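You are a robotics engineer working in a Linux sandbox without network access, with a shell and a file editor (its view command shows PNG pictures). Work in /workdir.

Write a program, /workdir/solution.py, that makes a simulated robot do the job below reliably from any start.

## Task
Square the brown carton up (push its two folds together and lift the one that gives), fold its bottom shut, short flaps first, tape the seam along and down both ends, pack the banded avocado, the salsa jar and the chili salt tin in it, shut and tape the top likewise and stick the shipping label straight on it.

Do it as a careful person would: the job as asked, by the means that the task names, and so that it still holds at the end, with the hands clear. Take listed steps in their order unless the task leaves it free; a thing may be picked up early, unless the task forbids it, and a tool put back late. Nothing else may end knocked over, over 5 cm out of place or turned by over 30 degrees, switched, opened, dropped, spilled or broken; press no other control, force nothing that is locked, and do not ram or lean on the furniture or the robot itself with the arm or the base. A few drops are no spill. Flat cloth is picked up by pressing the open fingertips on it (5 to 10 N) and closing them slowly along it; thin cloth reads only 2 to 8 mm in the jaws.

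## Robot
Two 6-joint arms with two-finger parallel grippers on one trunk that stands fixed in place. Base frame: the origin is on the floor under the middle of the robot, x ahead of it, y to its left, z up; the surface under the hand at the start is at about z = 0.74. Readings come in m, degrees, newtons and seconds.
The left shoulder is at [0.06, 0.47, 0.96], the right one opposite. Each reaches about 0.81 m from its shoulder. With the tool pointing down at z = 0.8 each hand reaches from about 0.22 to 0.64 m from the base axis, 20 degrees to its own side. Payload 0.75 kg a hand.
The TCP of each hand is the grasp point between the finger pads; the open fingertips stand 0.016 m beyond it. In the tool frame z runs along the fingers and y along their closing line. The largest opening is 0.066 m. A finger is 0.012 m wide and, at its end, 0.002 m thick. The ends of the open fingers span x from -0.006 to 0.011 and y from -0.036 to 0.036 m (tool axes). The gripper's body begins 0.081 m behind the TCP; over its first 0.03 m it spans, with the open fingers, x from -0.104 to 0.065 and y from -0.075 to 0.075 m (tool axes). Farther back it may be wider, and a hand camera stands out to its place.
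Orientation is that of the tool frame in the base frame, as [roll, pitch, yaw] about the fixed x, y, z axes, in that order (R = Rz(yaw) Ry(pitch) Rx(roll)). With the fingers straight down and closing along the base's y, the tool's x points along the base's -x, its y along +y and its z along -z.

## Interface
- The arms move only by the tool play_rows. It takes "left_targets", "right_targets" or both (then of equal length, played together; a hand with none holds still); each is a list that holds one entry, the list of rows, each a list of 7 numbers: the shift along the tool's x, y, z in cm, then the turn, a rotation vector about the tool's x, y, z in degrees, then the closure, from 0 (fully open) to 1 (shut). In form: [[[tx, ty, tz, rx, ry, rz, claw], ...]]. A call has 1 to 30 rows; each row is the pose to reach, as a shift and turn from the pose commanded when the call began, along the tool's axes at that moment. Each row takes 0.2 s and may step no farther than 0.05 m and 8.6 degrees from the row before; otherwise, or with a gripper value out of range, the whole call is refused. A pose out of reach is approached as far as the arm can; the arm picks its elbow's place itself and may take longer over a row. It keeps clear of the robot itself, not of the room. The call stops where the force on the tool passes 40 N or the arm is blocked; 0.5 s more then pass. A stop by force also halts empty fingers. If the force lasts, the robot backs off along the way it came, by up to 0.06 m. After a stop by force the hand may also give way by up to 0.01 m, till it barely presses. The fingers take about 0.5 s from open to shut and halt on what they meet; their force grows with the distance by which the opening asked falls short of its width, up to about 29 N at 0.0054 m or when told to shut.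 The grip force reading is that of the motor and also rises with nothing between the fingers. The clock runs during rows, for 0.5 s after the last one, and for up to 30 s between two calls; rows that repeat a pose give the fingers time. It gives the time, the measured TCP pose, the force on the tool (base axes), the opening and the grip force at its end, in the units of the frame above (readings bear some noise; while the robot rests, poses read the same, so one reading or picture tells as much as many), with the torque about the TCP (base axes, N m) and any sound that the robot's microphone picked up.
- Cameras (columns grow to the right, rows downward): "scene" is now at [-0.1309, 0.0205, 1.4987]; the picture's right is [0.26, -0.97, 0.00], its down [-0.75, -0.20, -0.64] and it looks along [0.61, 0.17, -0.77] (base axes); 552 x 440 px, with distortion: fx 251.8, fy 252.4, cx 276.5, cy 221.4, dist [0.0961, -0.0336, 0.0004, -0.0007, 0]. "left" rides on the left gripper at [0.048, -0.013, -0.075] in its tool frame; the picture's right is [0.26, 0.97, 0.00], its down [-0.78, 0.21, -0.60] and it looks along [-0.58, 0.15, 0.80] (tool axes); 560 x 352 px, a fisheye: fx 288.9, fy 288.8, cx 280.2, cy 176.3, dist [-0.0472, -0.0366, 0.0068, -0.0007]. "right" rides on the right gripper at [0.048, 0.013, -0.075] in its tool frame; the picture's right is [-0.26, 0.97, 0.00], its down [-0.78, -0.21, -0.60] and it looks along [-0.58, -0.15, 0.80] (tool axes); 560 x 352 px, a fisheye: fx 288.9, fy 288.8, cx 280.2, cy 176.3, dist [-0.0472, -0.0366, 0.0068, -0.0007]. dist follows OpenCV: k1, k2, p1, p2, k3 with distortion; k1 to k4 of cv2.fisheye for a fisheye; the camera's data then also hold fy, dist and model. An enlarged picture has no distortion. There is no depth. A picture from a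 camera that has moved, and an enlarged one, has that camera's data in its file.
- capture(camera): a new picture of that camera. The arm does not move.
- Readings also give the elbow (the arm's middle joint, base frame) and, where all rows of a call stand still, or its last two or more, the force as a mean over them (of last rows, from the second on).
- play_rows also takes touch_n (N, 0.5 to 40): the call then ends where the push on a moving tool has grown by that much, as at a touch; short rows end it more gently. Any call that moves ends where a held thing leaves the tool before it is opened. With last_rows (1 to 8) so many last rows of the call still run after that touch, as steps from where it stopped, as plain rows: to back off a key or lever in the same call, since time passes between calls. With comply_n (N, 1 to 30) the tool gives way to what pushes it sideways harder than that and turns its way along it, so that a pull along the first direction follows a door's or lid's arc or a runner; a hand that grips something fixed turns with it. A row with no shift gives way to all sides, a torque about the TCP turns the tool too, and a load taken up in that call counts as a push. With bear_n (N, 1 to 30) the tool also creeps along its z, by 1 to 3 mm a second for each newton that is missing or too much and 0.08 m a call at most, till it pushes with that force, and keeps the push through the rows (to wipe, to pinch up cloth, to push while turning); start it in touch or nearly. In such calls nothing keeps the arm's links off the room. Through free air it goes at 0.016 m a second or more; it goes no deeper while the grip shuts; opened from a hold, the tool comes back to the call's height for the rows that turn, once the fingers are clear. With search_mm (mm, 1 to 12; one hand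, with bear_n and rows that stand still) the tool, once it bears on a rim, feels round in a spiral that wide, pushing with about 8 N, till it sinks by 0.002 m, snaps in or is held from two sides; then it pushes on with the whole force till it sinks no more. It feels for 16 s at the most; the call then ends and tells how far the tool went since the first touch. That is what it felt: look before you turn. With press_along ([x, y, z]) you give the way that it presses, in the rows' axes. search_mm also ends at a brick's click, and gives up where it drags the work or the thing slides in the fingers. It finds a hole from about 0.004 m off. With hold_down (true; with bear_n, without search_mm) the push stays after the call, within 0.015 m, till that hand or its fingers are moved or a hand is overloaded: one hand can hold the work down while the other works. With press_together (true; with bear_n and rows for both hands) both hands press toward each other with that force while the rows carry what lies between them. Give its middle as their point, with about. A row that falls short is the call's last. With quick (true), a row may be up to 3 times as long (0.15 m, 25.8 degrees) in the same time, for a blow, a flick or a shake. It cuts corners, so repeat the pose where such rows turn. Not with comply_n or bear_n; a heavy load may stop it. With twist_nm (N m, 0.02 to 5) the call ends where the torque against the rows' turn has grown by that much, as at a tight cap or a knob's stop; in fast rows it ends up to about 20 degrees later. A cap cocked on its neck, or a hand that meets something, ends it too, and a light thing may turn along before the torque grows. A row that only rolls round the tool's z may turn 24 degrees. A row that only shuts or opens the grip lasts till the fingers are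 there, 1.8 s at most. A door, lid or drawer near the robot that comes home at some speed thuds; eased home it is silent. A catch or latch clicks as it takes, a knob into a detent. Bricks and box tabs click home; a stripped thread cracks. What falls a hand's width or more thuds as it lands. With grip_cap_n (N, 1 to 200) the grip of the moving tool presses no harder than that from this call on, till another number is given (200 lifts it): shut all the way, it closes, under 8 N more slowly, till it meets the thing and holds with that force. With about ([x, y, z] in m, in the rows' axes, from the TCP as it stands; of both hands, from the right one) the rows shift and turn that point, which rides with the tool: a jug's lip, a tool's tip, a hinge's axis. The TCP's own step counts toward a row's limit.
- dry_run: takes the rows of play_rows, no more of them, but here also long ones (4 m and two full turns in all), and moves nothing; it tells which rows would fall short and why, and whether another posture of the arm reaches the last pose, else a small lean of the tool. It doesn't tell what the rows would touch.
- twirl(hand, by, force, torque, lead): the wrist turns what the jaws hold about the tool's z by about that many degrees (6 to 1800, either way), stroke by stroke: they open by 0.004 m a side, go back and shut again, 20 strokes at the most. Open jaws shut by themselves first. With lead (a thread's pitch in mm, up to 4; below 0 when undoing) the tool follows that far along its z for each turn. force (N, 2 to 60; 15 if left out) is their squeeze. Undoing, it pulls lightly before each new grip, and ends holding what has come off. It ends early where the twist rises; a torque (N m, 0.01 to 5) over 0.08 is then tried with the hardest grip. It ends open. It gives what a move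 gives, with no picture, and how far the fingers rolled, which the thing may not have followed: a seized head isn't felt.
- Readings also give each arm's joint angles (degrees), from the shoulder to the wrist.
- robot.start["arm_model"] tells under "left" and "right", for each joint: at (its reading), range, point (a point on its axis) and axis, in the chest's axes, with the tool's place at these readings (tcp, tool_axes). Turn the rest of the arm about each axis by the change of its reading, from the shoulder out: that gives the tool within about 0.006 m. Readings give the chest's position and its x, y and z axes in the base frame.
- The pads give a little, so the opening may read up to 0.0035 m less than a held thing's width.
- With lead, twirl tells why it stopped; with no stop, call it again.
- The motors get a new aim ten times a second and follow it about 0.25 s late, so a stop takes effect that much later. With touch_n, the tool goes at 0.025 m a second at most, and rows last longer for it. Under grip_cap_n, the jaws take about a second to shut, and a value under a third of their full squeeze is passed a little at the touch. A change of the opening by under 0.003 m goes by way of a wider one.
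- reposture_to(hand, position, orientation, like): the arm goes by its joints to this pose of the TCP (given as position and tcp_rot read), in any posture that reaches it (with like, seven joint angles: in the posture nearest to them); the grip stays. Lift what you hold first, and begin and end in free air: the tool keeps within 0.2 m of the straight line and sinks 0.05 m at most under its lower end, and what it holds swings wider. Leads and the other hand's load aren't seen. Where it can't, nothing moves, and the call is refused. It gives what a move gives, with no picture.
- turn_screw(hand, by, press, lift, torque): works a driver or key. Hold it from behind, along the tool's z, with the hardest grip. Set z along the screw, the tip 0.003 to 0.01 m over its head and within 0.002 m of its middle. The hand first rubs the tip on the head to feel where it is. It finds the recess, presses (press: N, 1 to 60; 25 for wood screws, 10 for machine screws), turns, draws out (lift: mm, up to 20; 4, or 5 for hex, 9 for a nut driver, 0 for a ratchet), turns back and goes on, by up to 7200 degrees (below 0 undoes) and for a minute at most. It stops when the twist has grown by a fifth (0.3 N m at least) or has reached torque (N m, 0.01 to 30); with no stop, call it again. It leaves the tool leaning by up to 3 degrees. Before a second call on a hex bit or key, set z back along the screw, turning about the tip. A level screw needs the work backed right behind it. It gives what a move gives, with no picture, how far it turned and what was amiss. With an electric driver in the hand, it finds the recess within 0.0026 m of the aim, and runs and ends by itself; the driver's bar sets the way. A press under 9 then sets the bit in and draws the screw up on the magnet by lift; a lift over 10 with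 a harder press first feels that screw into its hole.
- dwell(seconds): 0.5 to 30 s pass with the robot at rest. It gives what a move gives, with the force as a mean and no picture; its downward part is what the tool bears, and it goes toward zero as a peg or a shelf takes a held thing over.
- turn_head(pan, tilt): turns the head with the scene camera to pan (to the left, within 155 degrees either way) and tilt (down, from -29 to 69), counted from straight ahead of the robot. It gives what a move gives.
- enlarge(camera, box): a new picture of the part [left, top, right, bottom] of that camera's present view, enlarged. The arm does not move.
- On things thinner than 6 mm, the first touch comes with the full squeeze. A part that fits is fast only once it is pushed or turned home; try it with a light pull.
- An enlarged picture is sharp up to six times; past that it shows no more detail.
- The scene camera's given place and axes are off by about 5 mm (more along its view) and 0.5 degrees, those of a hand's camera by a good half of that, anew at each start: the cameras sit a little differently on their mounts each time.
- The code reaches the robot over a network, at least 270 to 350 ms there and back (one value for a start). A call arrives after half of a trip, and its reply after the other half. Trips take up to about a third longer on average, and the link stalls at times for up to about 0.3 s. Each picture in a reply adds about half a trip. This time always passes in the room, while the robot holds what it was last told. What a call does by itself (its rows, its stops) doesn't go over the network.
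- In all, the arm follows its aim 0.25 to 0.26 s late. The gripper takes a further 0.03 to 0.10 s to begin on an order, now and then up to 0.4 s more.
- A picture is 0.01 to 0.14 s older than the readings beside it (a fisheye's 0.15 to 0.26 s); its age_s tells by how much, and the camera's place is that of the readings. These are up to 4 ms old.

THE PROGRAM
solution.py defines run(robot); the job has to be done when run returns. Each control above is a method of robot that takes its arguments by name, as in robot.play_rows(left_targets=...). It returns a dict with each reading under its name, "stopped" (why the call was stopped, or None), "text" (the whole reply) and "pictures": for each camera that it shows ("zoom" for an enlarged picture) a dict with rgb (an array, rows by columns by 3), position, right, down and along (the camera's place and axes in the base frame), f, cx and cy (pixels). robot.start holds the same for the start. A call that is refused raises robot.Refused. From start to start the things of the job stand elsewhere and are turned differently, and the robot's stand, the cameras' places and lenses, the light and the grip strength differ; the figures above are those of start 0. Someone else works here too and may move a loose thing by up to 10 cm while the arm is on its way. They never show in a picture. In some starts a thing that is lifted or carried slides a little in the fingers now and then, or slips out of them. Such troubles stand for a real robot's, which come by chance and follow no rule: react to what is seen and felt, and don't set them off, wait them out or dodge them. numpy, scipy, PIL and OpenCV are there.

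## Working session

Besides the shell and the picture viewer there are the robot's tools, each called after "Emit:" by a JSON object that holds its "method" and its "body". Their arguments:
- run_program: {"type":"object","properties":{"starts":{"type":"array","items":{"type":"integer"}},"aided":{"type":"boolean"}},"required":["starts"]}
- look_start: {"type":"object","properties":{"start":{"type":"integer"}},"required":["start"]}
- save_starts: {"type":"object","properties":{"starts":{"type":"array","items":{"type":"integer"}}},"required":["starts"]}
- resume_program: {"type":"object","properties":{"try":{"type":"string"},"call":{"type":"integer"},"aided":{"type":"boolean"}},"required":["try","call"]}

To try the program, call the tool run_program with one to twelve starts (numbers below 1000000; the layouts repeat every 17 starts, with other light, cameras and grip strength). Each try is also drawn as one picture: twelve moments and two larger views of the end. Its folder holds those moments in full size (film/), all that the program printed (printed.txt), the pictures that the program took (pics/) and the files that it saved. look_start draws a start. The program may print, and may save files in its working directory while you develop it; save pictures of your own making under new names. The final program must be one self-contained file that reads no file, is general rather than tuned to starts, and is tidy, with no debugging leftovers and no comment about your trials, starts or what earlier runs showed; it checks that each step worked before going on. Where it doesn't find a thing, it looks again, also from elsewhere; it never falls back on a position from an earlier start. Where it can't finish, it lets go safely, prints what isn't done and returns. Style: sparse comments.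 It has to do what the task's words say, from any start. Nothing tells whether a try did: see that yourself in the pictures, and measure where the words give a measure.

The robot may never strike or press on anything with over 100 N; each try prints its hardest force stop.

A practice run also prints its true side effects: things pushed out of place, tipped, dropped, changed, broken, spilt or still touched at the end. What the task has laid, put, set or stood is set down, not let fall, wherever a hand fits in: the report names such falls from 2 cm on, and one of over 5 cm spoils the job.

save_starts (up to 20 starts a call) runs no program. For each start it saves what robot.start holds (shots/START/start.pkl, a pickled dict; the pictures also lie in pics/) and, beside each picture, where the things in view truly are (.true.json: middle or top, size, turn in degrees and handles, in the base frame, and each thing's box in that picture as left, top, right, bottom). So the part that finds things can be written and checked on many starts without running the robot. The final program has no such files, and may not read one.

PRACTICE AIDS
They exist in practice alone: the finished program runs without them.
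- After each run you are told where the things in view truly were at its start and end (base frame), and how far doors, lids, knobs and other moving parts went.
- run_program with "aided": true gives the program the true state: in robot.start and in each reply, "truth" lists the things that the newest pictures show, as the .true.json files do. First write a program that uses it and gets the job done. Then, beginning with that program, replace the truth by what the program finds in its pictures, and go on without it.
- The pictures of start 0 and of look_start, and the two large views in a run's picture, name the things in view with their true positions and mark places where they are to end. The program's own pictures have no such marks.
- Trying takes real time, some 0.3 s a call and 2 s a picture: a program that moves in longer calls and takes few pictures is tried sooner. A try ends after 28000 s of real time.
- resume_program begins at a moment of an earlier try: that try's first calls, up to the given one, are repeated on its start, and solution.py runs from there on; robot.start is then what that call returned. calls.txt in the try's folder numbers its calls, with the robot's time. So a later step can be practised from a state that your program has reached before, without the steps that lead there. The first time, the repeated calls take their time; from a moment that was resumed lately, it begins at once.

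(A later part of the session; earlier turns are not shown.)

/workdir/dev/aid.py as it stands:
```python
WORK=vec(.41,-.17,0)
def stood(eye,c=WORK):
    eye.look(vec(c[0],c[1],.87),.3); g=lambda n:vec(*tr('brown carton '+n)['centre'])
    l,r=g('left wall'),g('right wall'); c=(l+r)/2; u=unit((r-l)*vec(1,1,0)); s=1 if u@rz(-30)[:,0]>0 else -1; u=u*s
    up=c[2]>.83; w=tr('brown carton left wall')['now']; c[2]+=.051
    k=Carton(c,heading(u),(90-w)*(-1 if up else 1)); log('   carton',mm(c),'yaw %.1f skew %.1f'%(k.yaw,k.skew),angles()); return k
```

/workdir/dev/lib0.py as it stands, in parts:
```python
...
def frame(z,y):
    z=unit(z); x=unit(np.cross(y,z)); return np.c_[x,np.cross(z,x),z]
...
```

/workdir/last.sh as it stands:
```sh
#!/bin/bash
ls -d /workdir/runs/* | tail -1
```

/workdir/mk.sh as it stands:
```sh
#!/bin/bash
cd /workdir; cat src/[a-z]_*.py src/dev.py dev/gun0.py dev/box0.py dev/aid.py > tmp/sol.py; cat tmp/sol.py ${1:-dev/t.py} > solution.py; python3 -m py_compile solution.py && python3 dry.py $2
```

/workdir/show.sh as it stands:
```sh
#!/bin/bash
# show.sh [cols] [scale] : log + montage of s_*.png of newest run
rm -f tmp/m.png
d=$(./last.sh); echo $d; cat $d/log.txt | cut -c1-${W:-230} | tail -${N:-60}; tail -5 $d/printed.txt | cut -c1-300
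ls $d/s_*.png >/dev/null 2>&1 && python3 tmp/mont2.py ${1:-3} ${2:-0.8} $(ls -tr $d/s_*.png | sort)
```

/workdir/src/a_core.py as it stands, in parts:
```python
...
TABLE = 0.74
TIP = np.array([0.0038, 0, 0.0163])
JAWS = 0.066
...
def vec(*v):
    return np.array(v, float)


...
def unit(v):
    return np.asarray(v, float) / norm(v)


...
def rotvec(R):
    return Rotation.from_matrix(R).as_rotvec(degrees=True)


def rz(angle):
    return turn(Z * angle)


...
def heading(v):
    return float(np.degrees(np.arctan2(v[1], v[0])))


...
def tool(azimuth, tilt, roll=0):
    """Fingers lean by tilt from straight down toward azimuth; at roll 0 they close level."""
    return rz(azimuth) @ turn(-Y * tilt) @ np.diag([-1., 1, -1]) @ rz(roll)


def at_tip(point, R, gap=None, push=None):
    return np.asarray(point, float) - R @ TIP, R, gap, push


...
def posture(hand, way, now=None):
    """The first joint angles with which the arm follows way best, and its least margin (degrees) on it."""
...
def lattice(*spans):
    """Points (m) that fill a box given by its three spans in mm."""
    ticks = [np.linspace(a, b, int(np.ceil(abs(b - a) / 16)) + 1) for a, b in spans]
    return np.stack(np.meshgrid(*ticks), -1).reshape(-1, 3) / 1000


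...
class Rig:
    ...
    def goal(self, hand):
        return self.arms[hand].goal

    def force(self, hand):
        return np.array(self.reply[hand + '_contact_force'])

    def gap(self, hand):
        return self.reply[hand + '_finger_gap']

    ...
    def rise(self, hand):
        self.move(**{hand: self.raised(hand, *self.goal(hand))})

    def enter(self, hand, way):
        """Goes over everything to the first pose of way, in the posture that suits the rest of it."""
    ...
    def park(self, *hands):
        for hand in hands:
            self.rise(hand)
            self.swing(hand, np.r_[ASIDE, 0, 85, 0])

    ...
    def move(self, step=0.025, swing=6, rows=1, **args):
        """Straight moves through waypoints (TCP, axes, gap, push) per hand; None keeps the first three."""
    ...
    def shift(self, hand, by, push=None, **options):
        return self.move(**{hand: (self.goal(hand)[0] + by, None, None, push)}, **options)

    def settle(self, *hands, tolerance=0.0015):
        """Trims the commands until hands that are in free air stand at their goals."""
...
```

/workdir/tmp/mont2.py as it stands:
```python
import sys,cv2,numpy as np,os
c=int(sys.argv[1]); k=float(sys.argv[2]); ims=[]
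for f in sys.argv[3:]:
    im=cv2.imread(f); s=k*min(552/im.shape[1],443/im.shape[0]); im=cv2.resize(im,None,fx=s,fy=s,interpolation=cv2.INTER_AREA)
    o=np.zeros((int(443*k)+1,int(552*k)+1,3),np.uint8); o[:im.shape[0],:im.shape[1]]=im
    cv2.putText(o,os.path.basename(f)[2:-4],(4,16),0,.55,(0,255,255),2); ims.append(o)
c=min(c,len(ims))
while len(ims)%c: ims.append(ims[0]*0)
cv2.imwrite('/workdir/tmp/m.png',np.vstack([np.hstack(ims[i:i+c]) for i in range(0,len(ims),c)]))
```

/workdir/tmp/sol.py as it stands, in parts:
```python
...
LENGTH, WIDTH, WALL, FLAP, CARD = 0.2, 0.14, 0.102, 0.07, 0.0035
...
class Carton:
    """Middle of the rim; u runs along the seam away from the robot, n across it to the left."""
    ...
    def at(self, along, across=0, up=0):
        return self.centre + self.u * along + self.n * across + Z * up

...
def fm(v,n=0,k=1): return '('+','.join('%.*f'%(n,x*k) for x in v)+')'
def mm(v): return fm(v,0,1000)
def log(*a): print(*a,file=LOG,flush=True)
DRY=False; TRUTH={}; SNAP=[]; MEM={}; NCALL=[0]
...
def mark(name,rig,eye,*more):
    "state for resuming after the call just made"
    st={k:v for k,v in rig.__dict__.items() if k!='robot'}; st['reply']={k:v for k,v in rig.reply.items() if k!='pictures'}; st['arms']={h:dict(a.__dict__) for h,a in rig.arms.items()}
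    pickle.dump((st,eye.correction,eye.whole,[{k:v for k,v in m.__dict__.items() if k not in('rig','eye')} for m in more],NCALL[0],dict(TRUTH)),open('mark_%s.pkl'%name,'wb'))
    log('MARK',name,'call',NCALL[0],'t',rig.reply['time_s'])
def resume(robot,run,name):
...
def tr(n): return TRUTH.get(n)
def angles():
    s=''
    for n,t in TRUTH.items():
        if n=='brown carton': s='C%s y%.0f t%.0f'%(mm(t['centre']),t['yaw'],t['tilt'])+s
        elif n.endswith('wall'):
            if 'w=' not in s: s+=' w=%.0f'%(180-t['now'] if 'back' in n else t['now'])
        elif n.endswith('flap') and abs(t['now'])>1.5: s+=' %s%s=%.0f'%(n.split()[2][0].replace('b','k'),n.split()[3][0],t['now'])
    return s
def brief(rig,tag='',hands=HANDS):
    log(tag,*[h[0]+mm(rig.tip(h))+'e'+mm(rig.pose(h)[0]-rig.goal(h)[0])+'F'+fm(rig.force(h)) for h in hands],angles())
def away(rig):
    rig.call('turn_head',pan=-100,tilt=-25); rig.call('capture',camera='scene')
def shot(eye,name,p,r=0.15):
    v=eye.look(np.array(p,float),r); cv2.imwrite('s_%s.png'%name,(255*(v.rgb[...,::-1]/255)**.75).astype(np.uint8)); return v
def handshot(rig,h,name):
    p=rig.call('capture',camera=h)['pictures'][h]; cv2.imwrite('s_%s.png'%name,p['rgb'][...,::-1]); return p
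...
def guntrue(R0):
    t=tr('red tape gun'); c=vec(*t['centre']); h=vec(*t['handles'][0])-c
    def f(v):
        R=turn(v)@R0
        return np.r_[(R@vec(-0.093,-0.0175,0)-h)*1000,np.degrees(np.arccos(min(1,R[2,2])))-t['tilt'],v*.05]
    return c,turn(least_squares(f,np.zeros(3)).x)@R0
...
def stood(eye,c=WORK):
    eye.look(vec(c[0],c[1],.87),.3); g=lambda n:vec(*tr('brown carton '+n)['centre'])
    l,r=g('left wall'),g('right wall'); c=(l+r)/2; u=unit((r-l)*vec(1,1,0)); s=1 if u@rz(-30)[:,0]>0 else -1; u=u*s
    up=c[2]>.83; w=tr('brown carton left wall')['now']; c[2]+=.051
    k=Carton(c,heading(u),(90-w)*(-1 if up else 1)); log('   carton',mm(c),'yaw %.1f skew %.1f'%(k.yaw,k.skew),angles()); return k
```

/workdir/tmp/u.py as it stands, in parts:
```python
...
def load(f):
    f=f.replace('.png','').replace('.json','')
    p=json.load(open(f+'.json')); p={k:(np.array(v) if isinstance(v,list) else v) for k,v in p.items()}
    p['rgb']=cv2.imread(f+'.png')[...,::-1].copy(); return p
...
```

View /workdir/tmp/lay.png

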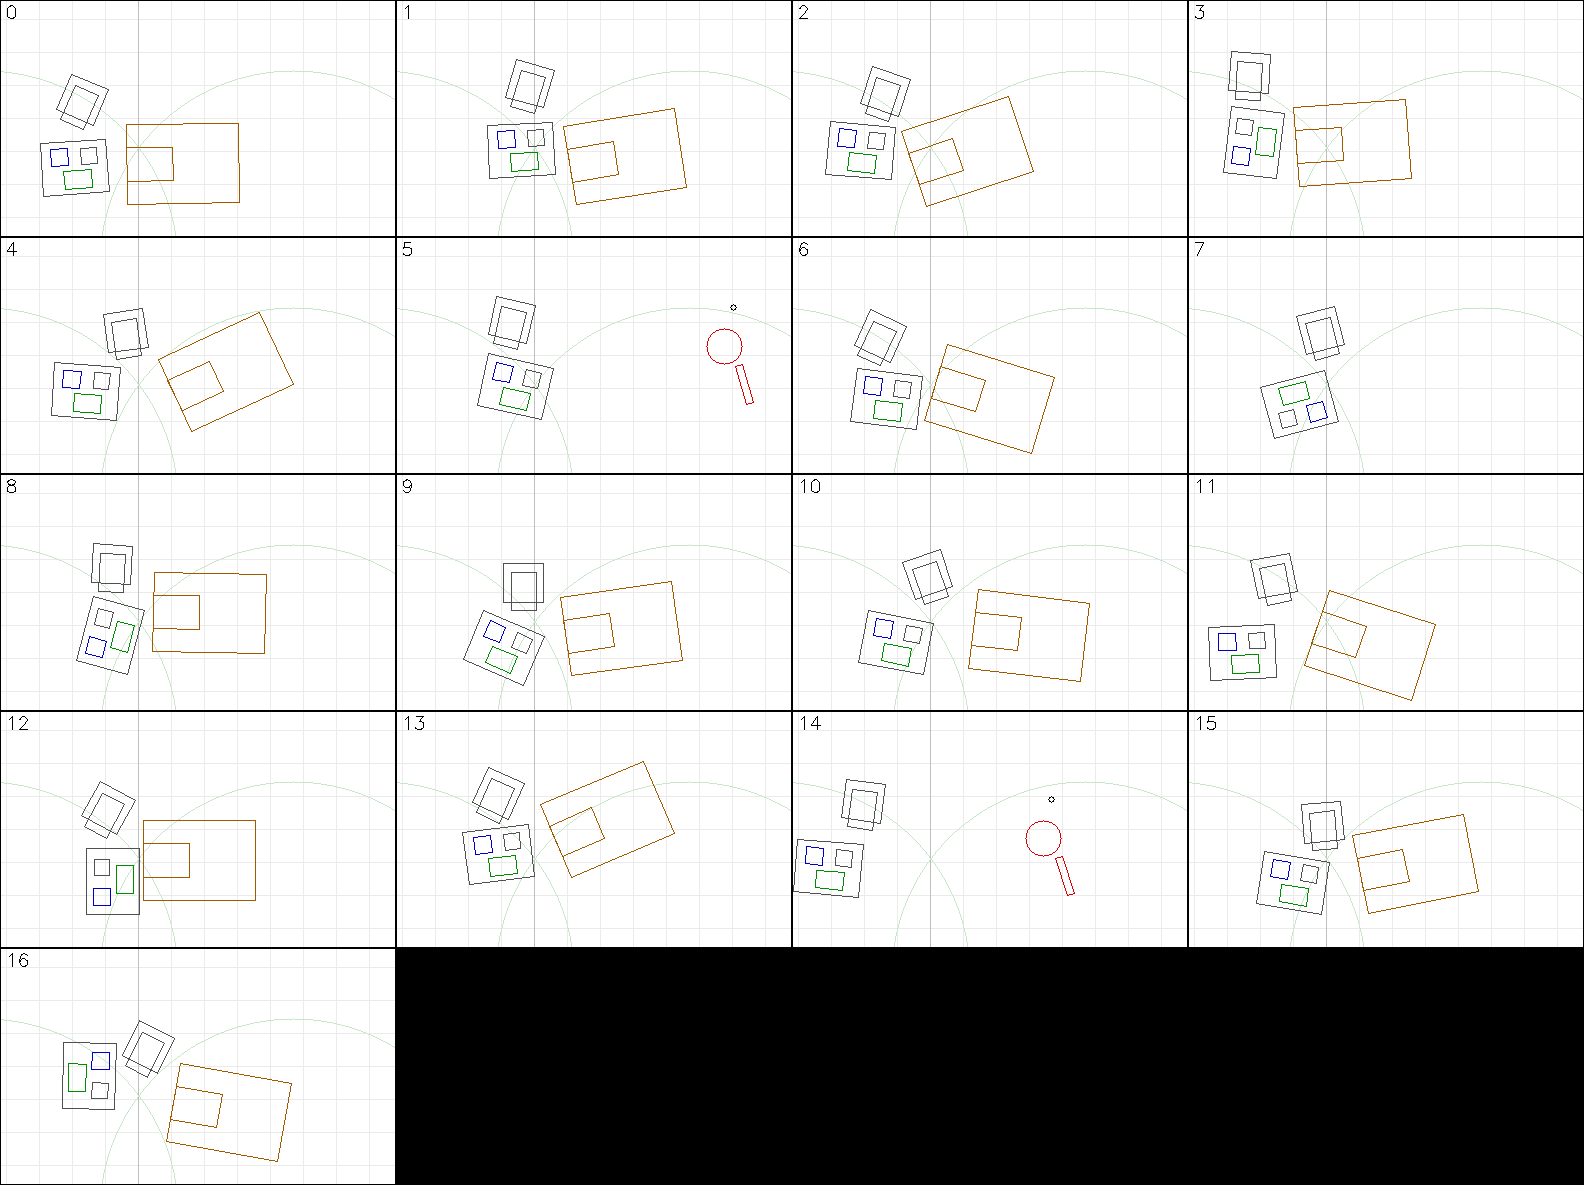

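```bash
cd /workdir; cat > src/g_tape.py <<'E'


# ---------------------------------------------------------------- the tape gun

GRIP, ROLLER, ROLLER_RADIUS = vec(-0.056, -0.0175, 0), vec(0.1415, -0.0505, 0), 0.012
GUN_BODY = np.vstack([lattice((-153, -33), (-28, -6), (-18, 18)), lattice((-20, 88), (-47, 62), (-29, 29)),
                      lattice((130, 153), (-62, -25), (-29, 29))])
GUN_HEIGHT = TABLE + 0.029


class Gun:
    """The gun in the right hand; its x runs from the handle to the roller, its z along the roll's axis."""

    def __init__(self, rig):
        self.rig = rig
        self.seat(tool(0, 50, 180).T, tool(0, 50, 180).T @ -GRIP)

    def seat(self, axes, origin):
        """Takes the gun's axes and origin in the tool frame."""
        self.axes, self.origin, self.roller = axes, origin, origin + axes @ ROLLER

    def carry(self):
        arm = self.rig.arms['right']
        arm.load, arm.lever = (0.3, self.origin + self.axes @ X * 0.02), self.roller
        arm.held = self.origin + GUN_BODY @ self.axes.T

    def pose(self, roller, travel, lean, push=None):
        """The hand's pose with the roller at a place and the handle leaning back from the upright."""
        R = np.c_[-Z, -travel, np.cross(Z, travel)] @ rz(-lean) @ self.axes.T
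        return roller - R @ self.roller, R, 0, push


def take_gun(rig, centre, yaw):
    gun, p, R = Gun(rig), centre + rz(yaw) @ GRIP, rz(yaw) @ tool(0, 36, 180)
    rig.enter('right', [(p - R[:, 2] * 0.07, R, JAWS), (p, R)])
    rig.settle('right')
    rig.move(right=(p, R), step=0.01)
    rig.move(right=(None, None, 0), rows=5)
    rig.move(right=(), rows=2)
    gun.carry()
    rig.move(right=(p + Z * 0.06, rz(yaw) @ gun.axes.T), step=0.01)
    return gun


def tape_pose(gun, carton, along, up, lean, inward=0, down=0):
    """Roller over the shut carton's top by up; inward pushes it toward the middle."""
    push = -carton.u * np.sign(along) * inward - Z * down
    return gun.pose(carton.at(along, 0, CARD + up), -carton.u, lean, push)


END = LENGTH / 2 + CARD


def tape_way(gun, carton):
    r, F = ROLLER_RADIUS, 8
    stages = ([(END + r + 0.025, 0.04, 15), (END + r + 0.025, -0.055, 15)],
              [(END + r, -0.055, 15, F)],
              [(END + r, -0.004, 15, F), (END + r - 0.002, r + 0.002, 15, 2), (END - 0.008, r + 0.003, 12)],
              [(END - 0.01, r, 12, 0, F), (-0.01, r, 0, 0, F)],
              [(0.008 - END, r, -45, 0, F)],
              [(-END - r + 0.002, r + 0.001, -45), (-END - r - 0.003, -0.004, -45), (-END - r, -0.008, -45, F)],
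              [(-END - r, -0.065, -45, F)],
              [(-END - r, -0.065, -24, F)],
              [(-END - r - 0.04, -0.065, -24), (-END - r - 0.04, 0.04, -24)])
    return [[tape_pose(gun, carton, *step) for step in stage] for stage in stages]


def steady_pose(carton, over=0, force=0):
    return at_tip(carton.at(0, 0.02, CARD + over), tool(carton.yaw - 45, 50), JAWS, -Z * force)
E
cat > dev/gun0.py <<'E'
def gunlog(rig,gun,tag,k=None):
    p,R=rig.pose('right'); RG=R@gun.axes; x=(); f=(lambda P:mm(P)) if k is None else (lambda P:mm((P-k.centre-Z*CARD)@np.c_[k.u,k.n,Z]))
    if tr('red tape gun') and not DRY:
        c,Rt=guntrue(RG); x=('true',f(c+Rt@ROLLER),'dR',fm(rotvec(RG.T@Rt)),'grip',mm(Rt.T@(p-c)))
    log(tag,'goal',f(rig.goal('right')[0]+rig.goal('right')[1]@gun.roller),'est',f(p+R@gun.roller),*x,'F',fm(rig.force('right')),'g%.1f'%(rig.gap('right')*1000),angles())
def gunfix(rig,gun):
    if DRY: return
    p,R=rig.pose('right'); c,Rt=guntrue(R@gun.axes); gun.seat(R.T@Rt,R.T@(c-p)); gun.carry(); log('   hold',fm(gun.axes.T[:,2],2),'beta %.0f'%np.degrees(np.arcsin(gun.axes.T[0,2])))
def savegun(gun,n='G'): pickle.dump((gun.axes,gun.origin),open(n+'.pkl','wb'))
def loadgun(rig,run,n='G'): g=Gun(rig); g.seat(*pickle.load(open('/workdir/runs/%s/%s.pkl'%(run,n),'rb'))); return g
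E
sed -i '/^def grabgun/,$d' dev/box0.py
cat > dev/t.py <<'E'
def run(robot):
    rig,eye,_=resume(robot,'054_start0','held'); k=stood(eye); rig.ceiling=.95
    t=tr('red tape gun'); gun=take_gun(rig,vec(*t['centre']),t['yaw']); eye.look(vec(.45,-.45,.85),.25); gunlog(rig,gun,'up')
    W=tape_way(gun,k); rig.enter('right',sum(W,[])); rig.settle('right')
    def look(n,pic=True,P=None):
        p,R=rig.pose('right')
        shot(eye,n,p+R@gun.roller if P is None else P,.11) if pic else None
        eye.look(k.centre+Z*.05,.3); gunlog(rig,gun,n,k)
    look('0'); gunfix(rig,gun); W=tape_way(gun,k); savegun(gun); mark('over',rig,eye)
    for i,w in enumerate(W):
        if i==4:
            rig.move(left=[(rig.goal('left')[0]+Z*.03,),(rig.goal('left')[0]+Z*.04+k.n*.17,)])
        rig.move(right=w,step=.02 if i in(0,8) else .008,swing=4); look('1%d'%i,i in(2,3,4,6,7,8))
        if i==4:
            p,R,*_=steady_pose(k,.025); rig.move(left=[(p-R[:,2]*vec(1,1,0)*.1,R),(p,R)]); rig.move(left=steady_pose(k,0,18),step=.006); brief(rig,'steady',['left']); mark('steady',rig,eye)
    rig.shift('left',Z*.05); rig.shift('left',k.n*.2); rig.shift('right',Z*.03); rig.shift('right',-k.n*.15); shot(eye,'2',k.centre,.15); stood(eye); mark('taped',rig,eye)
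    away(rig)
E
./mk.sh dev/t.py v | cut -c1-150
```

```text
   carton (402,-152,912) yaw -38.6 skew -0.3 C(358,-208,861) y-38 t90 lb=90 w=90 fb=90 kb=90 rb=90
    enter right margin 16 stretch 0.239 q (14,-26,139,-24,36,-140)
 up goal (598,-515,829) est (598,-515,829) F (2,2,-2) g0.0 C(358,-208,861) y-38 t90 lb=90 w=90 fb=90 kb=90 rb=90
    enter right margin 27 stretch 0.573 q (7,28,39,36,90,-32)
 0 goal (141,0,40) est (141,0,40) F (2,2,-2) g0.0 C(358,-208,861) y-38 t90 lb=90 w=90 fb=90 kb=90 rb=90
 MARK over call 207 t 355.4
 10 goal (141,0,-55) est (140,0,-55) F (2,2,-2) g0.0 C(358,-208,861) y-38 t90 lb=90 w=90 fb=90 kb=90 rb=90
 11 goal (116,0,-55) est (116,0,-55) F (2,2,-2) g0.0 C(358,-208,861) y-38 t90 lb=90 w=90 fb=90 kb=90 rb=90
 12 goal (95,-0,15) est (96,0,15) F (2,2,-2) g0.0 C(358,-208,861) y-38 t90 lb=90 w=90 fb=90 kb=90 rb=90
 13 goal (-10,-0,12) est (-10,-0,12) F (2,2,-2) g0.0 C(358,-208,861) y-38 t90 lb=90 w=90 fb=90 kb=90 rb=90
 14 goal (-96,-0,12) est (-95,-0,12) F (2,2,-2) g0.0 C(358,-208,861) y-38 t90 lb=90 w=90 fb=90 kb=90 rb=90
 steady l(415,-136,915)e(-0,0,-0)F(-2,1,21) C(358,-208,861) y-38 t90 lb=90 w=90 fb=90 kb=90 rb=90
 MARK steady call 223 t 355.4
 15 goal (-116,0,-8) est (-116,-0,-8) F (2,2,-2) g0.0 C(358,-208,861) y-38 t90 lb=90 w=90 fb=90 kb=90 rb=90
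 16 goal (-116,0,-65) est (-115,-0,-65) F (2,2,-2) g0.0 C(358,-208,861) y-38 t90 lb=90 w=90 fb=90 kb=90 rb=90
 17 goal (-116,0,-65) est (-116,-0,-65) F (2,2,-2) g0.0 C(358,-208,861) y-38 t90 lb=90 w=90 fb=90 kb=90 rb=90
 18 goal (-156,-0,40) est (-156,-0,40) F (2,2,-2) g0.0 C(358,-208,861) y-38 t90 lb=90 w=90 fb=90 kb=90 rb=90
    carton (402,-152,912) yaw -38.6 skew -0.3 C(358,-208,861) y-38 t90 lb=90 w=90 fb=90 kb=90 rb=90
 MARK taped call 240 t 355.4
 calls 242
```

Emit:
{"method": "resume_program", "body": {"try": "054_start0", "call": 189, "aided": true}}

```text
start 0: the program ran to its end; ended at 462 s after 59 calls; force stops 0; side effects: gk gun is still touched; picture: runs/055_start0/film.png
truly, at the start (base frame, m): brown carton middle [0.363, -0.065, 0.742], turned -89.0 degrees; banded avocado middle [0.316, 0.183, 0.772], turned -86.0 degrees; brown carton inside top [0.318, -0.066, 0.813], turned -89.0 degrees; salsa jar middle [0.383, 0.24, 0.778], turned -86.0 degrees; chili salt tin middle [0.388, 0.15, 0.761], turned -86.0 degrees; shipping label middle [0.534, 0.18, 0.815], turned -113.0 degrees; brown carton left wall middle [0.362, -0.035, 0.748], turned to 2.0 degrees (shut 90.0, open 0.0); brown carton left bottom flap middle [0.279, -0.037, 0.748], turned to 0.0 degrees (shut 90.0, open 0.0); brown carton front bottom flap middle [0.276, -0.067, 0.742], turned to 0.0 degrees (shut 90.0, open 0.0); brown carton left top flap middle [0.444, -0.033, 0.748], turned to 0.0 degrees (shut 90.0, open 0.0); brown carton front top flap middle [0.449, -0.063, 0.742], turned to 0.0 degrees (shut 90.0, open 0.0); brown carton back wall middle [0.366, -0.205, 0.751], turned to 178.0 degrees (shut 90.0, open 0.0); brown carton back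 bottom flap middle [0.279, -0.207, 0.751], turned to 0.0 degrees (shut 90.0, open 0.0); brown carton back top flap middle [0.452, -0.203, 0.751], turned to 0.0 degrees (shut 90.0, open 0.0); goods tray middle [0.352, 0.193, 0.746], turned -86.0 degrees; label feeder middle [0.558, 0.17, 0.777], turned -113.0 degrees
truly, at the end (base frame, m): brown carton middle [0.357, -0.209, 0.861], turned -38.0 degrees; banded avocado middle [0.316, 0.183, 0.772], turned -86.0 degrees; brown carton inside top [0.401, -0.153, 0.906], turned -38.0 degrees; salsa jar middle [0.383, 0.24, 0.778], turned -86.0 degrees; chili salt tin middle [0.388, 0.15, 0.761], turned -86.0 degrees; shipping label middle [0.534, 0.18, 0.815], turned -113.0 degrees; red tape gun middle [0.158, -0.181, 1.153], turned -100.0 degrees; brown carton back wall middle [0.446, -0.097, 0.861], turned to 90.4 degrees (shut 90.0, open 0.0); brown carton back bottom flap middle [0.424, -0.125, 0.912], turned to 90.3 degrees (shut 90.0, open 0.0); label feeder middle [0.558, 0.17, 0.777], turned -113.0 degrees; brown carton left bottom flap middle [0.35, -0.112, 0.908], turned to 90.0 degrees (shut 90.0, open 0.0); brown carton right bottom flap middle [0.454, -0.194, 0.908], turned to 90.0 degrees (shut 90.0, open 0.0); brown carton back top flap middle [0.446, -0.097, 0.775], turned to -0.3 degrees (shut 90.0, open 0.0); brown carton left wall middle [0.322, -0.09, 0.861], turned to 89.6 degrees (shut 90.0, open 0.0); brown carton front bottom flap middle [0.379, -0.181, 0.912], turned to 90.3 degrees (shut 90.0, open 0.0); brown carton right wall middle [0.482, -0.216, 0.861], turned to 89.6 degrees (shut 90.0, open 0.0)
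truly, parts that move: brown carton left wall turns from 90 (shut) to 0 (open) degrees: 2 at the start, 2 to 89.8 on the way, 89.6 at the end; brown carton left bottom flap turns from 90 (shut) to 0 (open) degrees: 0 at the start, 0 to 104.9 on the way, 90 at the end; brown carton front bottom flap turns from 90 (shut) to 0 (open) degrees: 0 at the start, -1.4 to 90.3 on the way, 90.3 at the end; brown carton left top flap turns from 90 (shut) to 0 (open) degrees: 0 at the start, 0 to 0 on the way, 0 at the end; brown carton front top flap turns from 90 (shut) to 0 (open) degrees: 0 at the start, -0.9 to 6.8 on the way, 0.6 at the end; brown carton back wall turns from 90 (shut) to 0 (open) degrees: 178 at the start, 90.2 to 178 on the way, 90.4 at the end; brown carton back bottom flap turns from 90 (shut) to 0 (open) degrees: 0 at the start, -3.5 to 90.4 on the way, 90.3 at the end; brown carton back top flap turns from 90 (shut) to 0 (open) degrees: 0 at the start, -9.2 to 3.6 on the way, -0.3 at the end
```

```bash
cd /workdir; ./show.sh 4 0.8
```

```text
/workdir/runs/055_start0
   carton (402,-152,912) yaw -38.6 skew -0.3 C(358,-208,861) y-38 t90 lb=90 w=90 fb=90 kb=90 rb=90
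up goal (598,-515,829) est (597,-518,828) true (594,-515,821) dR (1,3,1) grip (-52,-18,-3) F (8,2,-12) g21.8 C(358,-208,861) y-38 t90 lb=90 w=90 fb=90 kb=90 rb=90
0 goal (141,0,40) est (141,1,41) true (139,3,37) dR (1,2,0) grip (-60,-16,-5) F (5,2,-8) g21.8 C(358,-208,861) y-38 t90 lb=90 w=90 fb=90 kb=90 rb=90
   hold (0.79,-0.01,-0.62) beta 52
MARK over call 212 t 399.9
10 goal (141,0,-55) est (141,-2,-54) true (139,-1,-55) dR (1,0,-0) grip (-62,-16,-6) F (19,2,-1) g21.8 C(358,-208,861) y-38 t90 lb=90 w=90 fb=90 kb=90 rb=90
11 goal (116,-0,-55) est (102,3,-51) true (115,2,-59) dR (0,-0,5) grip (-62,-14,-6) F (21,-1,-2) g22.4 C(358,-208,861) y-38 t90 lb=90 w=90 fb=90 kb=90 rb=90
   #217 heard: rip
12 goal (96,0,15) est (95,1,17) true (98,2,13) dR (1,0,1) grip (-62,-15,-5) F (16,3,2) g21.8 C(358,-208,861) y-38 t90 lb=90 w=90 fb=90 kb=90 rb=90
   #220 heard: rip, rip, rip, rip
13 goal (-10,-0,12) est (-5,-4,11) true (-9,-3,10) dR (1,-0,-1) grip (-62,-15,-5) F (9,6,6) g21.8 C(358,-208,861) y-38 t90 lb=90 w=90 fb=90 kb=90 rb=90
   #224 heard: rip, rip, rip
14 goal (-96,-0,12) est (-101,-5,3) true (-95,-6,10) dR (-0,-0,4) grip (-58,-13,-6) F (0,-11,-5) g22.2 C(358,-207,861) y-38 t90 kb=90 w=90 lb=90 fb=90 rb=90 kt=2
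   #228 heard: rip
steady l(421,-133,919)e(6,3,4)F(8,-8,24) C(358,-207,861) y-38 t90 kb=90 lb=90 fb=90 w=90 rb=90
MARK steady call 229 t 434.5
15 goal (-116,0,-8) est (-99,2,7) true (-108,-19,5) dR (-1,-6,-2) grip (-57,-14,-5) F (-5,14,2) g22.0 C(358,-207,861) y-38 t90 kb=90 lb=90 fb=90 w=90 rb=90
   #232 heard: snap
16 goal (-116,0,-65) est (-88,6,-47) true (-121,-97,-22) dR (-1,-34,0) grip (-52,-13,-1) F (-3,5,4) g21.8 C(354,-213,861) y-38 t90 kb=90 lb=90 fb=90 w=90 rb=90 kt=-4
17 goal (-116,-0,-65) est (-95,10,-49) true (-126,-105,-12) dR (-0,-38,-2) grip (-52,-14,1) F (-1,14,5) g22.0 C(350,-218,860) y-38 t90 kb=90 lb=90 fb=90 w=90 rb=90 kt=-9
18 goal (-156,-0,40) est (-158,-1,42) true (-176,-114,85) dR (-2,-37,0) grip (-52,-14,1) F (-2,-11,-11) g21.8 C(355,-212,861) y-38 t90 kb=90 lb=90 fb=90 w=90 rb=90 kt=-3
   carton (402,-153,912) yaw -38.2 skew -0.4 C(357,-209,861) y-38 t90 w=90 kb=90 lb=90 rb=90 fb=90
MARK taped call 246 t 457.4
```

View /workdir/tmp/m.png

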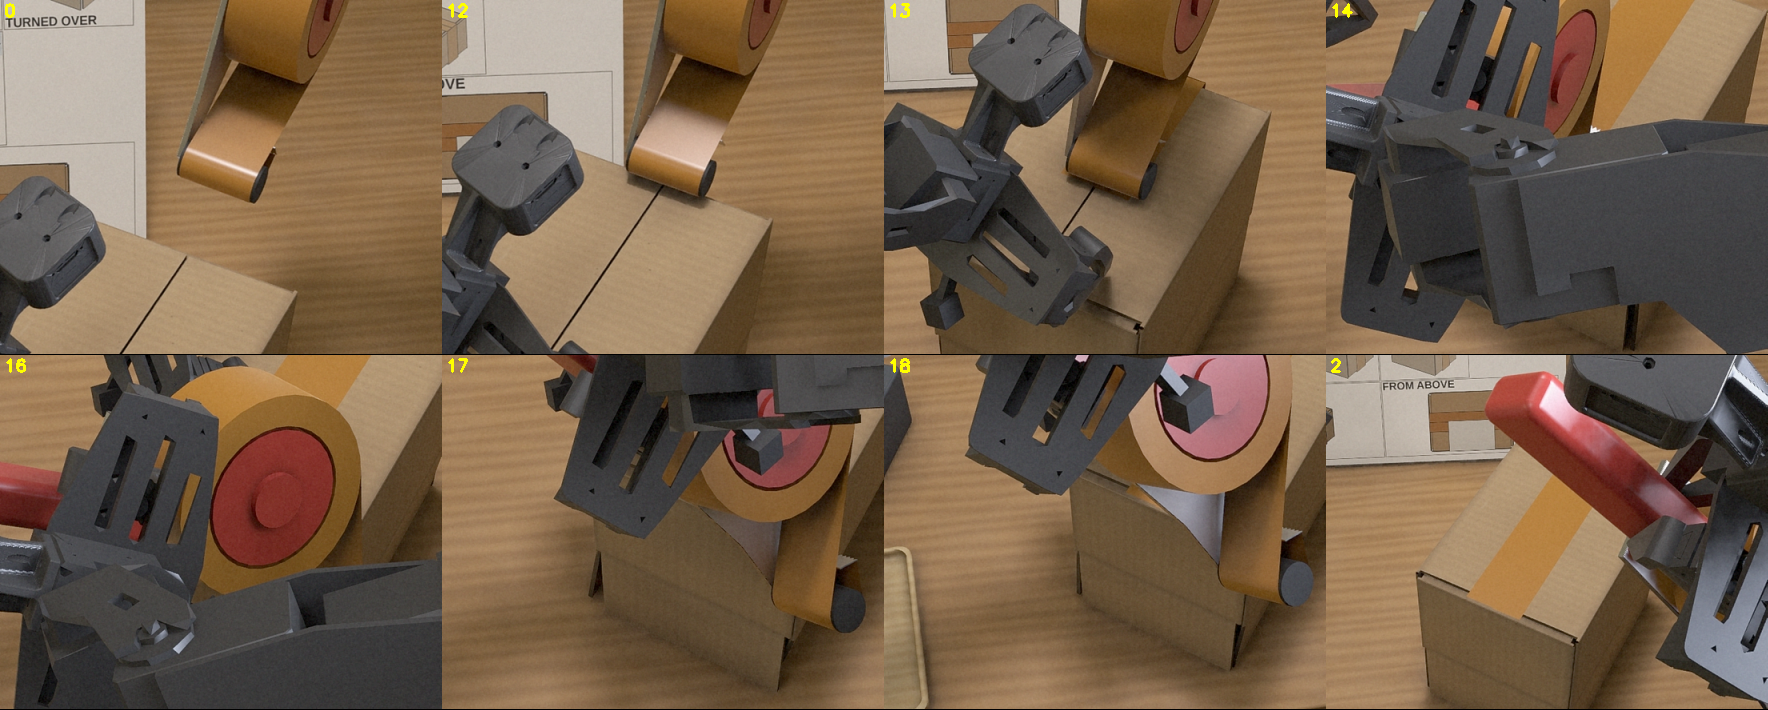

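```bash
cd /workdir
ls runs/055_start0/film; python3 -c "
import cv2,glob
for f in sorted(glob.glob('runs/055_start0/film/*'))[-3:]: print(f,cv2.imread(f).shape)
im=cv2.imread('runs/055_start0/film.png'); print(im.shape); h=im.shape[0]; cv2.imwrite('tmp/m.png',im[int(h*.55):])"
```

```text
00_279s.png
01_295s.png
02_312s.png
03_328s.png
04_348s.png
05_367s.png
06_387s.png
07_410s.png
08_433s.png
09_457s.png
10_461s.png
11_462s.png
runs/055_start0/film/09_457s.png (400, 640, 3)
runs/055_start0/film/10_461s.png (400, 640, 3)
runs/055_start0/film/11_462s.png (400, 640, 3)
(1000, 1280, 3)
```

View /workdir/tmp/m.png

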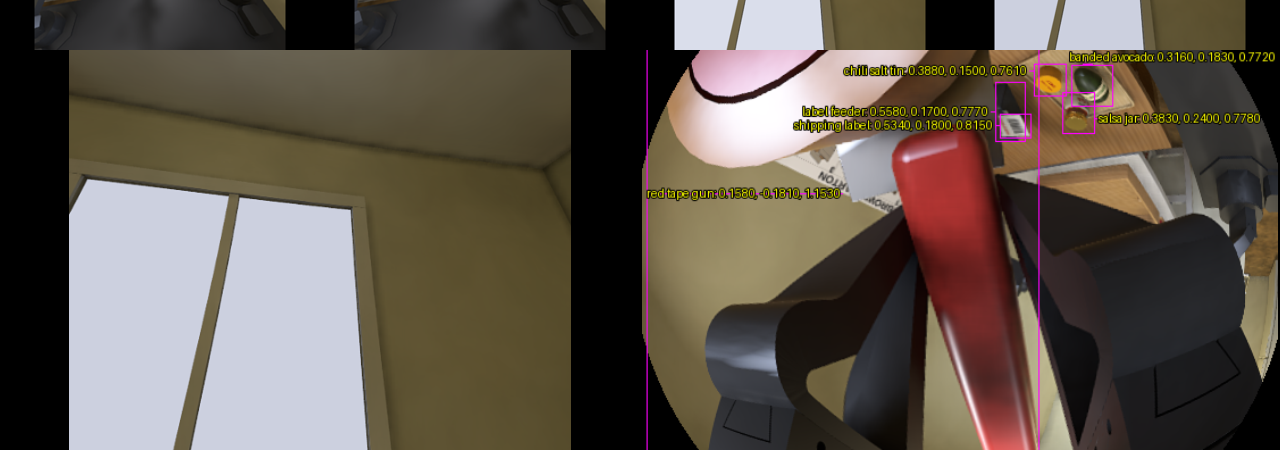

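```bash
cd /workdir; python3 - <<'E'
s=open('src/g_tape.py').read()
a=s.index('def tape_pose'); b=s.index('def steady_pose')
s=s[:a]+'''def put_gun_down(rig, gun, centre, yaw):
    p, R = centre - rz(yaw) @ gun.axes.T @ gun.origin, rz(yaw) @ tool(0, 38, 180)
    rig.enter('right', [(p + Z * 0.07, rz(yaw) @ gun.axes.T), (p, R)])
    rig.move(right=(p + Z * 0.02, R), step=0.008)
    arm = rig.arms['right']
    arm.load, arm.lever, arm.held = (0, np.zeros(3)), TIP, np.zeros((0, 3))
    rig.move(right=(p, R, None, -Z), step=0.004)
    rig.move(right=(None, None, JAWS), rows=4)
    rig.shift('right', -R[:, 2] * 0.07)
    rig.rise('right')


def tape_pose(gun, carton, along, up, lean, onward=0, down=0):
    """The roller's axis by along and up from the middle of the shut top, pushed toward the near end and down."""
    return gun.pose(carton.at(along, 0, CARD + up), -carton.u, lean, -carton.u * onward - Z * down)


END = LENGTH / 2 + CARD


def tape_way(gun, carton):
    r, F = ROLLER_RADIUS, 8
    wall = END + r
    stages = ([(wall + 0.025, 0.04, 15), (wall + 0.025, -0.055, 15)],
              [(wall, -0.055, 15, F)],
              [(wall, -0.004, 15, F), (wall - 0.002, r + 0.002, 15, 2), (END - 0.008, r + 0.003, 12)],
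              [(END - 0.01, r, 12, 0, F), (-0.01, r, 0, 1, F)],
              [(0.03 - END, r, -35, 1, F)],
              [(0.002 - END, r, -50, 2, 5), (-wall - 0.003, r, -55, 2), (-wall - 0.01, 0, -55, 2),
               (-wall - 0.008, -0.024, -55, 0, 2)],
              [(-wall, -0.026, -55, -F, 2), (-wall, -0.065, -55, -F, 2)],
              [(-wall, -0.068, -24, -F, 2)],
              [(-wall - 0.04, -0.068, -24), (-wall - 0.04, 0.04, -24)])
    return [[tape_pose(gun, carton, *step) for step in stage] for stage in stages]


'''+s[b:]
open('src/g_tape.py','w').write(s)
E
cat >> dev/aid.py <<'E'
def wallshots(rig,eye,k,n):
    R=tool(k.yaw+150,35); way=[at_tip(k.at(.17,-.03,.0),R,JAWS)]
    R=max((tool(k.yaw+150,35,r) for r in(0,180)),key=lambda R:posture('right',[at_tip(k.at(.17,-.03,0),R)])[1]+(R[2,0]<0)*10)
    rig.enter('right',[at_tip(k.at(.17,-.03,.0),R,JAWS)]); handshot(rig,'right',n+'far'); rig.park('right'); shot(eye,n+'near',k.at(-.04,0,-.02),.13)
E
cat > dev/t.py <<'E'
def run(robot):
    rig,eye,_=resume(robot,'055_start0','over'); k=stood(eye); gun=loadgun(rig,'055_start0'); savegun(gun)
    def look(n,pic=True,P=None):
        p,R=rig.pose('right')
        shot(eye,n,p+R@gun.roller if P is None else P,.11) if pic else None
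        eye.look(k.centre+Z*.05,.3); gunlog(rig,gun,n,k)
    W=tape_way(gun,k); log(posture('right',sum(W,[]),rig.arms['right'].q))
    for i,w in enumerate(W):
        if i==4:
            rig.move(left=[(rig.goal('left')[0]+Z*.03,),(rig.goal('left')[0]+Z*.04+k.n*.17,)])
        for part in ([w] if i not in(2,5,6) else [[x] for x in w]):
            rig.move(right=part,step=.02 if i in(0,8) else .008,swing=4)
            if i: look('1%d'%i,False)
        if i==4:
            p,R,*_=steady_pose(k,.025); rig.move(left=[(p-R[:,2]*vec(1,1,0)*.1,R),(p,R)]); rig.move(left=steady_pose(k,0,18),step=.006); brief(rig,'steady',['left']); mark('steady',rig,eye)
    rig.shift('left',Z*.05); rig.park('left')
    put_gun_down(rig,gun,vec(.467,-.441,GUN_HEIGHT),-10); shot(eye,'g',vec(.467,-.441,.78),.2); log(tr('red tape gun'))
    wallshots(rig,eye,k,'2'); stood(eye); mark('taped',rig,eye)
    away(rig)
E
./mk.sh dev/t.py v | cut -c1-150 | grep -v goal
```

```text
calls 213Traceback (most recent call last):
  File "/workdir/dry.py", line 32, in <module>
    try: run(Robot())
         ~~~^^^^^^^^^
  File "/workdir/solution.py", line 864, in run
    rig,eye,_=resume(robot,'055_start0','over'); k=stood(eye); gun=loadgun(rig,'055_start0'); savegun(gun)
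                                                   ~~~~~^^^^^
  File "/workdir/solution.py", line 856, in stood
    l,r=g('left wall'),g('right wall'); c=(l+r)/2; u=unit((r-l)*vec(1,1,0)); s=1 if u@rz(-30)[:,0]>0 else -1; u=u*s
                       ~^^^^^^^^^^^^^^
  File "/workdir/solution.py", line 855, in <lambda>
    eye.look(vec(c[0],c[1],.87),.3); g=lambda n:vec(*tr('brown carton '+n)['centre'])
                                                     ~~~~~~~~~~~~~~~~~~~~~^^^^^^^^^^
TypeError: 'NoneType' object is not subscriptable
```

```bash
cd /workdir; python3 - <<'E'
s=open('dev/aid.py').read()
a=s.index('def stood'); b=s.index('def wallshots')
s=s[:a]+'''def stood(eye,c=WORK):
    eye.look(vec(c[0],c[1],.87),.3); g=lambda n:vec(*tr('brown carton'+n)['centre']) if tr('brown carton'+n) else None
    l,r,f,b=g(' left wall'),g(' right wall'),g(''),g(' back wall'); W=[t for n,t in TRUTH.items() if n.endswith('wall')]
    if f is None and l is None: log('   NO carton truth'); return Carton(WORK+Z*.912,-35)
    u=unit((r-l)*vec(1,1,0)) if l is not None and r is not None else rz(tr('brown carton')['yaw'])[:,0]; u=u*np.sign(u@rz(-30)[:,0])
    c=(l+r)/2 if l is not None and r is not None else (f+b)/2 if b is not None else f+np.cross(Z,u)*.0715*np.sign((c-f)@np.cross(Z,u))
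    up=c[2]>.83; w=90 if not W else 180-W[0]['now'] if 'back' in W[0]['name'] else W[0]['now']; c[2]+=.051
    k=Carton(c,heading(u),(90-w)*(-1 if up else 1)); log('   carton',mm(c),'yaw %.1f skew %.1f'%(k.yaw,k.skew),angles()); return k
'''+s[b:]
open('dev/aid.py','w').write(s)
E
./mk.sh dev/t.py v | cut -c1-150 | grep -v goal
```

```text
   carton (402,-152,912) yaw -38.0 skew -0.4 C(358,-208,861) y-38 t90 lb=90 w=90 fb=90 kb=90 rb=90
 (array([  7.0731,  31.0574,  38.1584,  36.0783,  90.2673, -33.5803]), np.float64(26.1583918419797))
 steady l(415,-136,916)e(0,0,0)F(-1,1,19) C(358,-208,861) y-38 t90 lb=90 w=90 fb=90 kb=90 rb=90
 MARK steady call 229 t 399.9
    enter right margin 24 stretch 0.232 q (16,-24,142,-59,25,-108)
 {'name': 'red tape gun', 'centre': [0.575, -0.294, 1.076], 'size': [0.307, 0.125, 0.058], 'yaw': 133.0, 'tilt': 92, 'foot_top_z': [0.911, 1.241], 'ha
    enter right margin 34 stretch 0.526 q (9,32,64,34,92,-105)
    carton (402,-152,912) yaw -38.0 skew -0.4 C(358,-208,861) y-38 t90 lb=90 w=90 fb=90 kb=90 rb=90
 MARK taped call 265 t 399.9
 calls 267
```

Emit:
{"method": "resume_program", "body": {"try": "055_start0", "call": 212, "aided": true}}

```text
start 0: the program ran to its end; ended at 500 s after 55 calls; force stops 0; side effects: none; picture: runs/056_start0/film.png
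truly, at the start (base frame, m): brown carton middle [0.363, -0.065, 0.742], turned -89.0 degrees; banded avocado middle [0.316, 0.183, 0.772], turned -86.0 degrees; brown carton inside top [0.318, -0.066, 0.813], turned -89.0 degrees; salsa jar middle [0.383, 0.24, 0.778], turned -86.0 degrees; chili salt tin middle [0.388, 0.15, 0.761], turned -86.0 degrees; shipping label middle [0.534, 0.18, 0.815], turned -113.0 degrees; brown carton left wall middle [0.362, -0.035, 0.748], turned to 2.0 degrees (shut 90.0, open 0.0); brown carton left bottom flap middle [0.279, -0.037, 0.748], turned to 0.0 degrees (shut 90.0, open 0.0); brown carton front bottom flap middle [0.276, -0.067, 0.742], turned to 0.0 degrees (shut 90.0, open 0.0); brown carton left top flap middle [0.444, -0.033, 0.748], turned to 0.0 degrees (shut 90.0, open 0.0); brown carton front top flap middle [0.449, -0.063, 0.742], turned to 0.0 degrees (shut 90.0, open 0.0); brown carton back wall middle [0.366, -0.205, 0.751], turned to 178.0 degrees (shut 90.0, open 0.0); brown carton back bottom flap middle [0.279, -0.207, 0.751], turned to 0.0 degrees (shut 90.0, open 0.0); brown carton back top flap middle [0.452, -0.203, 0.751], turned to 0.0 degrees (shut 90.0, open 0.0); goods tray middle [0.352, 0.193, 0.746], turned -86.0 degrees; label feeder middle [0.558, 0.17, 0.777], turned -113.0 degrees
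truly, at the end (base frame, m): brown carton middle [0.358, -0.208, 0.861], turned -38.0 degrees; banded avocado middle [0.316, 0.183, 0.772], turned -86.0 degrees; brown carton inside top [0.402, -0.151, 0.906], turned -38.0 degrees; salsa jar middle [0.383, 0.24, 0.778], turned -86.0 degrees; chili salt tin middle [0.388, 0.15, 0.761], turned -86.0 degrees; shipping label middle [0.534, 0.18, 0.815], turned -113.0 degrees; brown carton front bottom flap middle [0.38, -0.18, 0.912], turned to 90.3 degrees (shut 90.0, open 0.0); brown carton right bottom flap middle [0.455, -0.192, 0.908], turned to 90.0 degrees (shut 90.0, open 0.0); red tape gun middle [0.464, -0.437, 0.769], turned -9.0 degrees; brown carton right wall middle [0.483, -0.214, 0.861], turned to 89.6 degrees (shut 90.0, open 0.0); brown carton left bottom flap middle [0.351, -0.111, 0.908], turned to 90.0 degrees (shut 90.0, open 0.0); brown carton front top flap middle [0.358, -0.207, 0.775], turned to 0.5 degrees (shut 90.0, open 0.0); brown carton back bottom flap middle [0.426, -0.123, 0.912], turned to 90.3 degrees (shut 90.0, open 0.0); brown carton right top flap middle [0.483, -0.215, 0.779], turned to 0.0 degrees (shut 90.0, open 0.0); brown carton left wall middle [0.323, -0.088, 0.861], turned to 89.6 degrees (shut 90.0, open 0.0); goods tray middle [0.352, 0.193, 0.746], turned -86.0 degrees
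truly, parts that move: brown carton left wall turns from 90 (shut) to 0 (open) degrees: 2 at the start, 2 to 89.7 on the way, 89.6 at the end; brown carton left bottom flap turns from 90 (shut) to 0 (open) degrees: 0 at the start, 0 to 90 on the way, 90 at the end; brown carton front bottom flap turns from 90 (shut) to 0 (open) degrees: 0 at the start, 0 to 90.3 on the way, 90.3 at the end; brown carton left top flap turns from 90 (shut) to 0 (open) degrees: 0 at the start, 0 to 0 on the way, 0 at the end; brown carton front top flap turns from 90 (shut) to 0 (open) degrees: 0 at the start, 0 to 0.8 on the way, 0.5 at the end; brown carton back wall turns from 90 (shut) to 0 (open) degrees: 178 at the start, 90.3 to 178 on the way, 90.4 at the end; brown carton back bottom flap turns from 90 (shut) to 0 (open) degrees: 0 at the start, 0 to 90.4 on the way, 90.3 at the end; brown carton back top flap turns from 90 (shut) to 0 (open) degrees: 0 at the start, 0 to 2.1 on the way, 1.3 at the end
```

```bash
cd /workdir; W=175 ./show.sh 3 0.9
```

```text
/workdir/runs/056_start0
   carton (402,-152,912) yaw -38.0 skew -0.4 C(358,-208,861) y-38 t90 lb=90 w=90 fb=90 kb=90 rb=90
(array([  7.0731,  31.0574,  38.1584,  36.0783,  90.2673, -33.5803]), np.float64(26.1583918419797))
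11 goal (116,-0,-55) est (101,4,-51) true (114,4,-59) dR (1,-0,5) grip (-62,-14,-6) F (20,-1,-2) g22.4 C(358,-208,861) y-38 t90 lb=90 w=90 fb=90 kb=90 rb=90
   #217 heard: rip, rip
12 goal (116,-0,-4) est (99,5,1) true (116,5,-6) dR (-1,0,6) grip (-59,-13,-6) F (-10,-4,-10) g22.7 C(358,-208,861) y-38 t90 lb=90 w=90 fb=90 kb=90 rb=90
   #219 heard: rip
12 goal (114,-0,14) est (103,2,21) true (107,2,18) dR (1,-0,1) grip (-62,-16,-5) F (-16,-2,-12) g21.8 C(358,-208,861) y-38 t90 lb=90 w=90 fb=90 kb=90 rb=90
12 goal (96,-0,15) est (96,1,17) true (97,-1,14) dR (0,-0,1) grip (-63,-15,-6) F (18,2,1) g21.8 C(358,-208,861) y-38 t90 lb=90 w=90 fb=90 kb=90 rb=90
   #223 heard: rip, rip, rip
13 goal (-10,-0,12) est (-11,-3,12) true (-12,-2,10) dR (2,0,-0) grip (-62,-15,-5) F (9,5,6) g21.8 C(358,-208,861) y-38 t90 lb=90 w=90 fb=90 kb=90 rb=90
   #226 heard: rip, rip, rip
14 goal (-74,0,12) est (-79,-4,8) true (-76,-8,10) dR (-1,-1,2) grip (-59,-13,-5) F (-1,-10,-4) g21.8 C(358,-207,861) y-38 t90 kb=90 w=90 lb=90 fb=90 rb=90 kt=2
steady l(420,-133,920)e(5,3,4)F(4,-3,24) C(358,-207,861) y-38 t90 kb=90 lb=90 fb=90 w=90 rb=90
MARK steady call 229 t 433.6
15 goal (-102,-0,12) est (-118,-4,-1) true (-123,-34,3) dR (-2,-9,1) grip (-57,-14,-4) F (-0,-12,-7) g21.8 C(358,-207,861) y-38 t90 kb=90 lb=90 fb=90 w=90 rb=90
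15 goal (-119,-0,12) est (-128,-0,10) true (-134,-29,12) dR (-1,-8,-0) grip (-57,-14,-4) F (1,-13,-7) g21.8 C(358,-207,861) y-38 t90 kb=90 lb=90 fb=90 w=90 rb=90
15 goal (-126,-0,-0) est (-134,0,0) true (-139,-30,3) dR (-2,-9,1) grip (-57,-13,-4) F (-1,1,-0) g21.8 C(358,-207,861) y-38 t90 kb=90 lb=90 fb=90 w=90 rb=90
15 goal (-124,-0,-24) est (-126,-1,-26) true (-132,-31,-23) dR (-2,-9,0) grip (-57,-13,-4) F (-0,1,-1) g21.8 C(358,-207,861) y-38 t90 kb=90 lb=90 fb=90 w=90 rb=90
16 goal (-116,-0,-26) est (-103,-2,-26) true (-118,-32,-32) dR (-2,-9,-4) grip (-58,-15,-5) F (-4,16,-4) g22.2 C(358,-207,861) y-38 t90 kb=90 lb=90 fb=90 w=90 rb=90
16 goal (-116,-0,-65) est (-102,-2,-64) true (-119,-32,-71) dR (-2,-9,-4) grip (-58,-14,-4) F (-4,3,0) g22.2 C(358,-207,861) y-38 t90 kb=90 lb=90 fb=90 w=90 rb=90
17 goal (-116,0,-68) est (-116,7,-55) true (-144,-36,-56) dR (-0,-13,-7) grip (-60,-14,-3) F (-6,14,5) g23.5 C(358,-207,861) y-38 t90 kb=90 lb=90 fb=90 w=90 rb=90
   #244 heard: snap
18 goal (-156,-0,40) est (-155,0,42) true (-163,-36,45) dR (-2,-11,-2) grip (-60,-14,-4) F (-2,-12,-10) g22.0 C(358,-208,861) y-38 t90 kb=90 lb=90 fb=90 w=90 rb=90
{'name': 'red tape gun', 'centre': [0.464, -0.437, 0.769], 'size': [0.307, 0.125, 0.058], 'yaw': -9.0, 'tilt': 0, 'foot_top_z': [0.74, 0.798], 'handles': [[0.369, -0.439, 0.76
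   carton (403,-151,912) yaw -38.2 skew -0.4 C(358,-208,861) y-38 t90 fb=90 rb=90 w=90 lb=90 kb=90
MARK taped call 265 t 495.6
```

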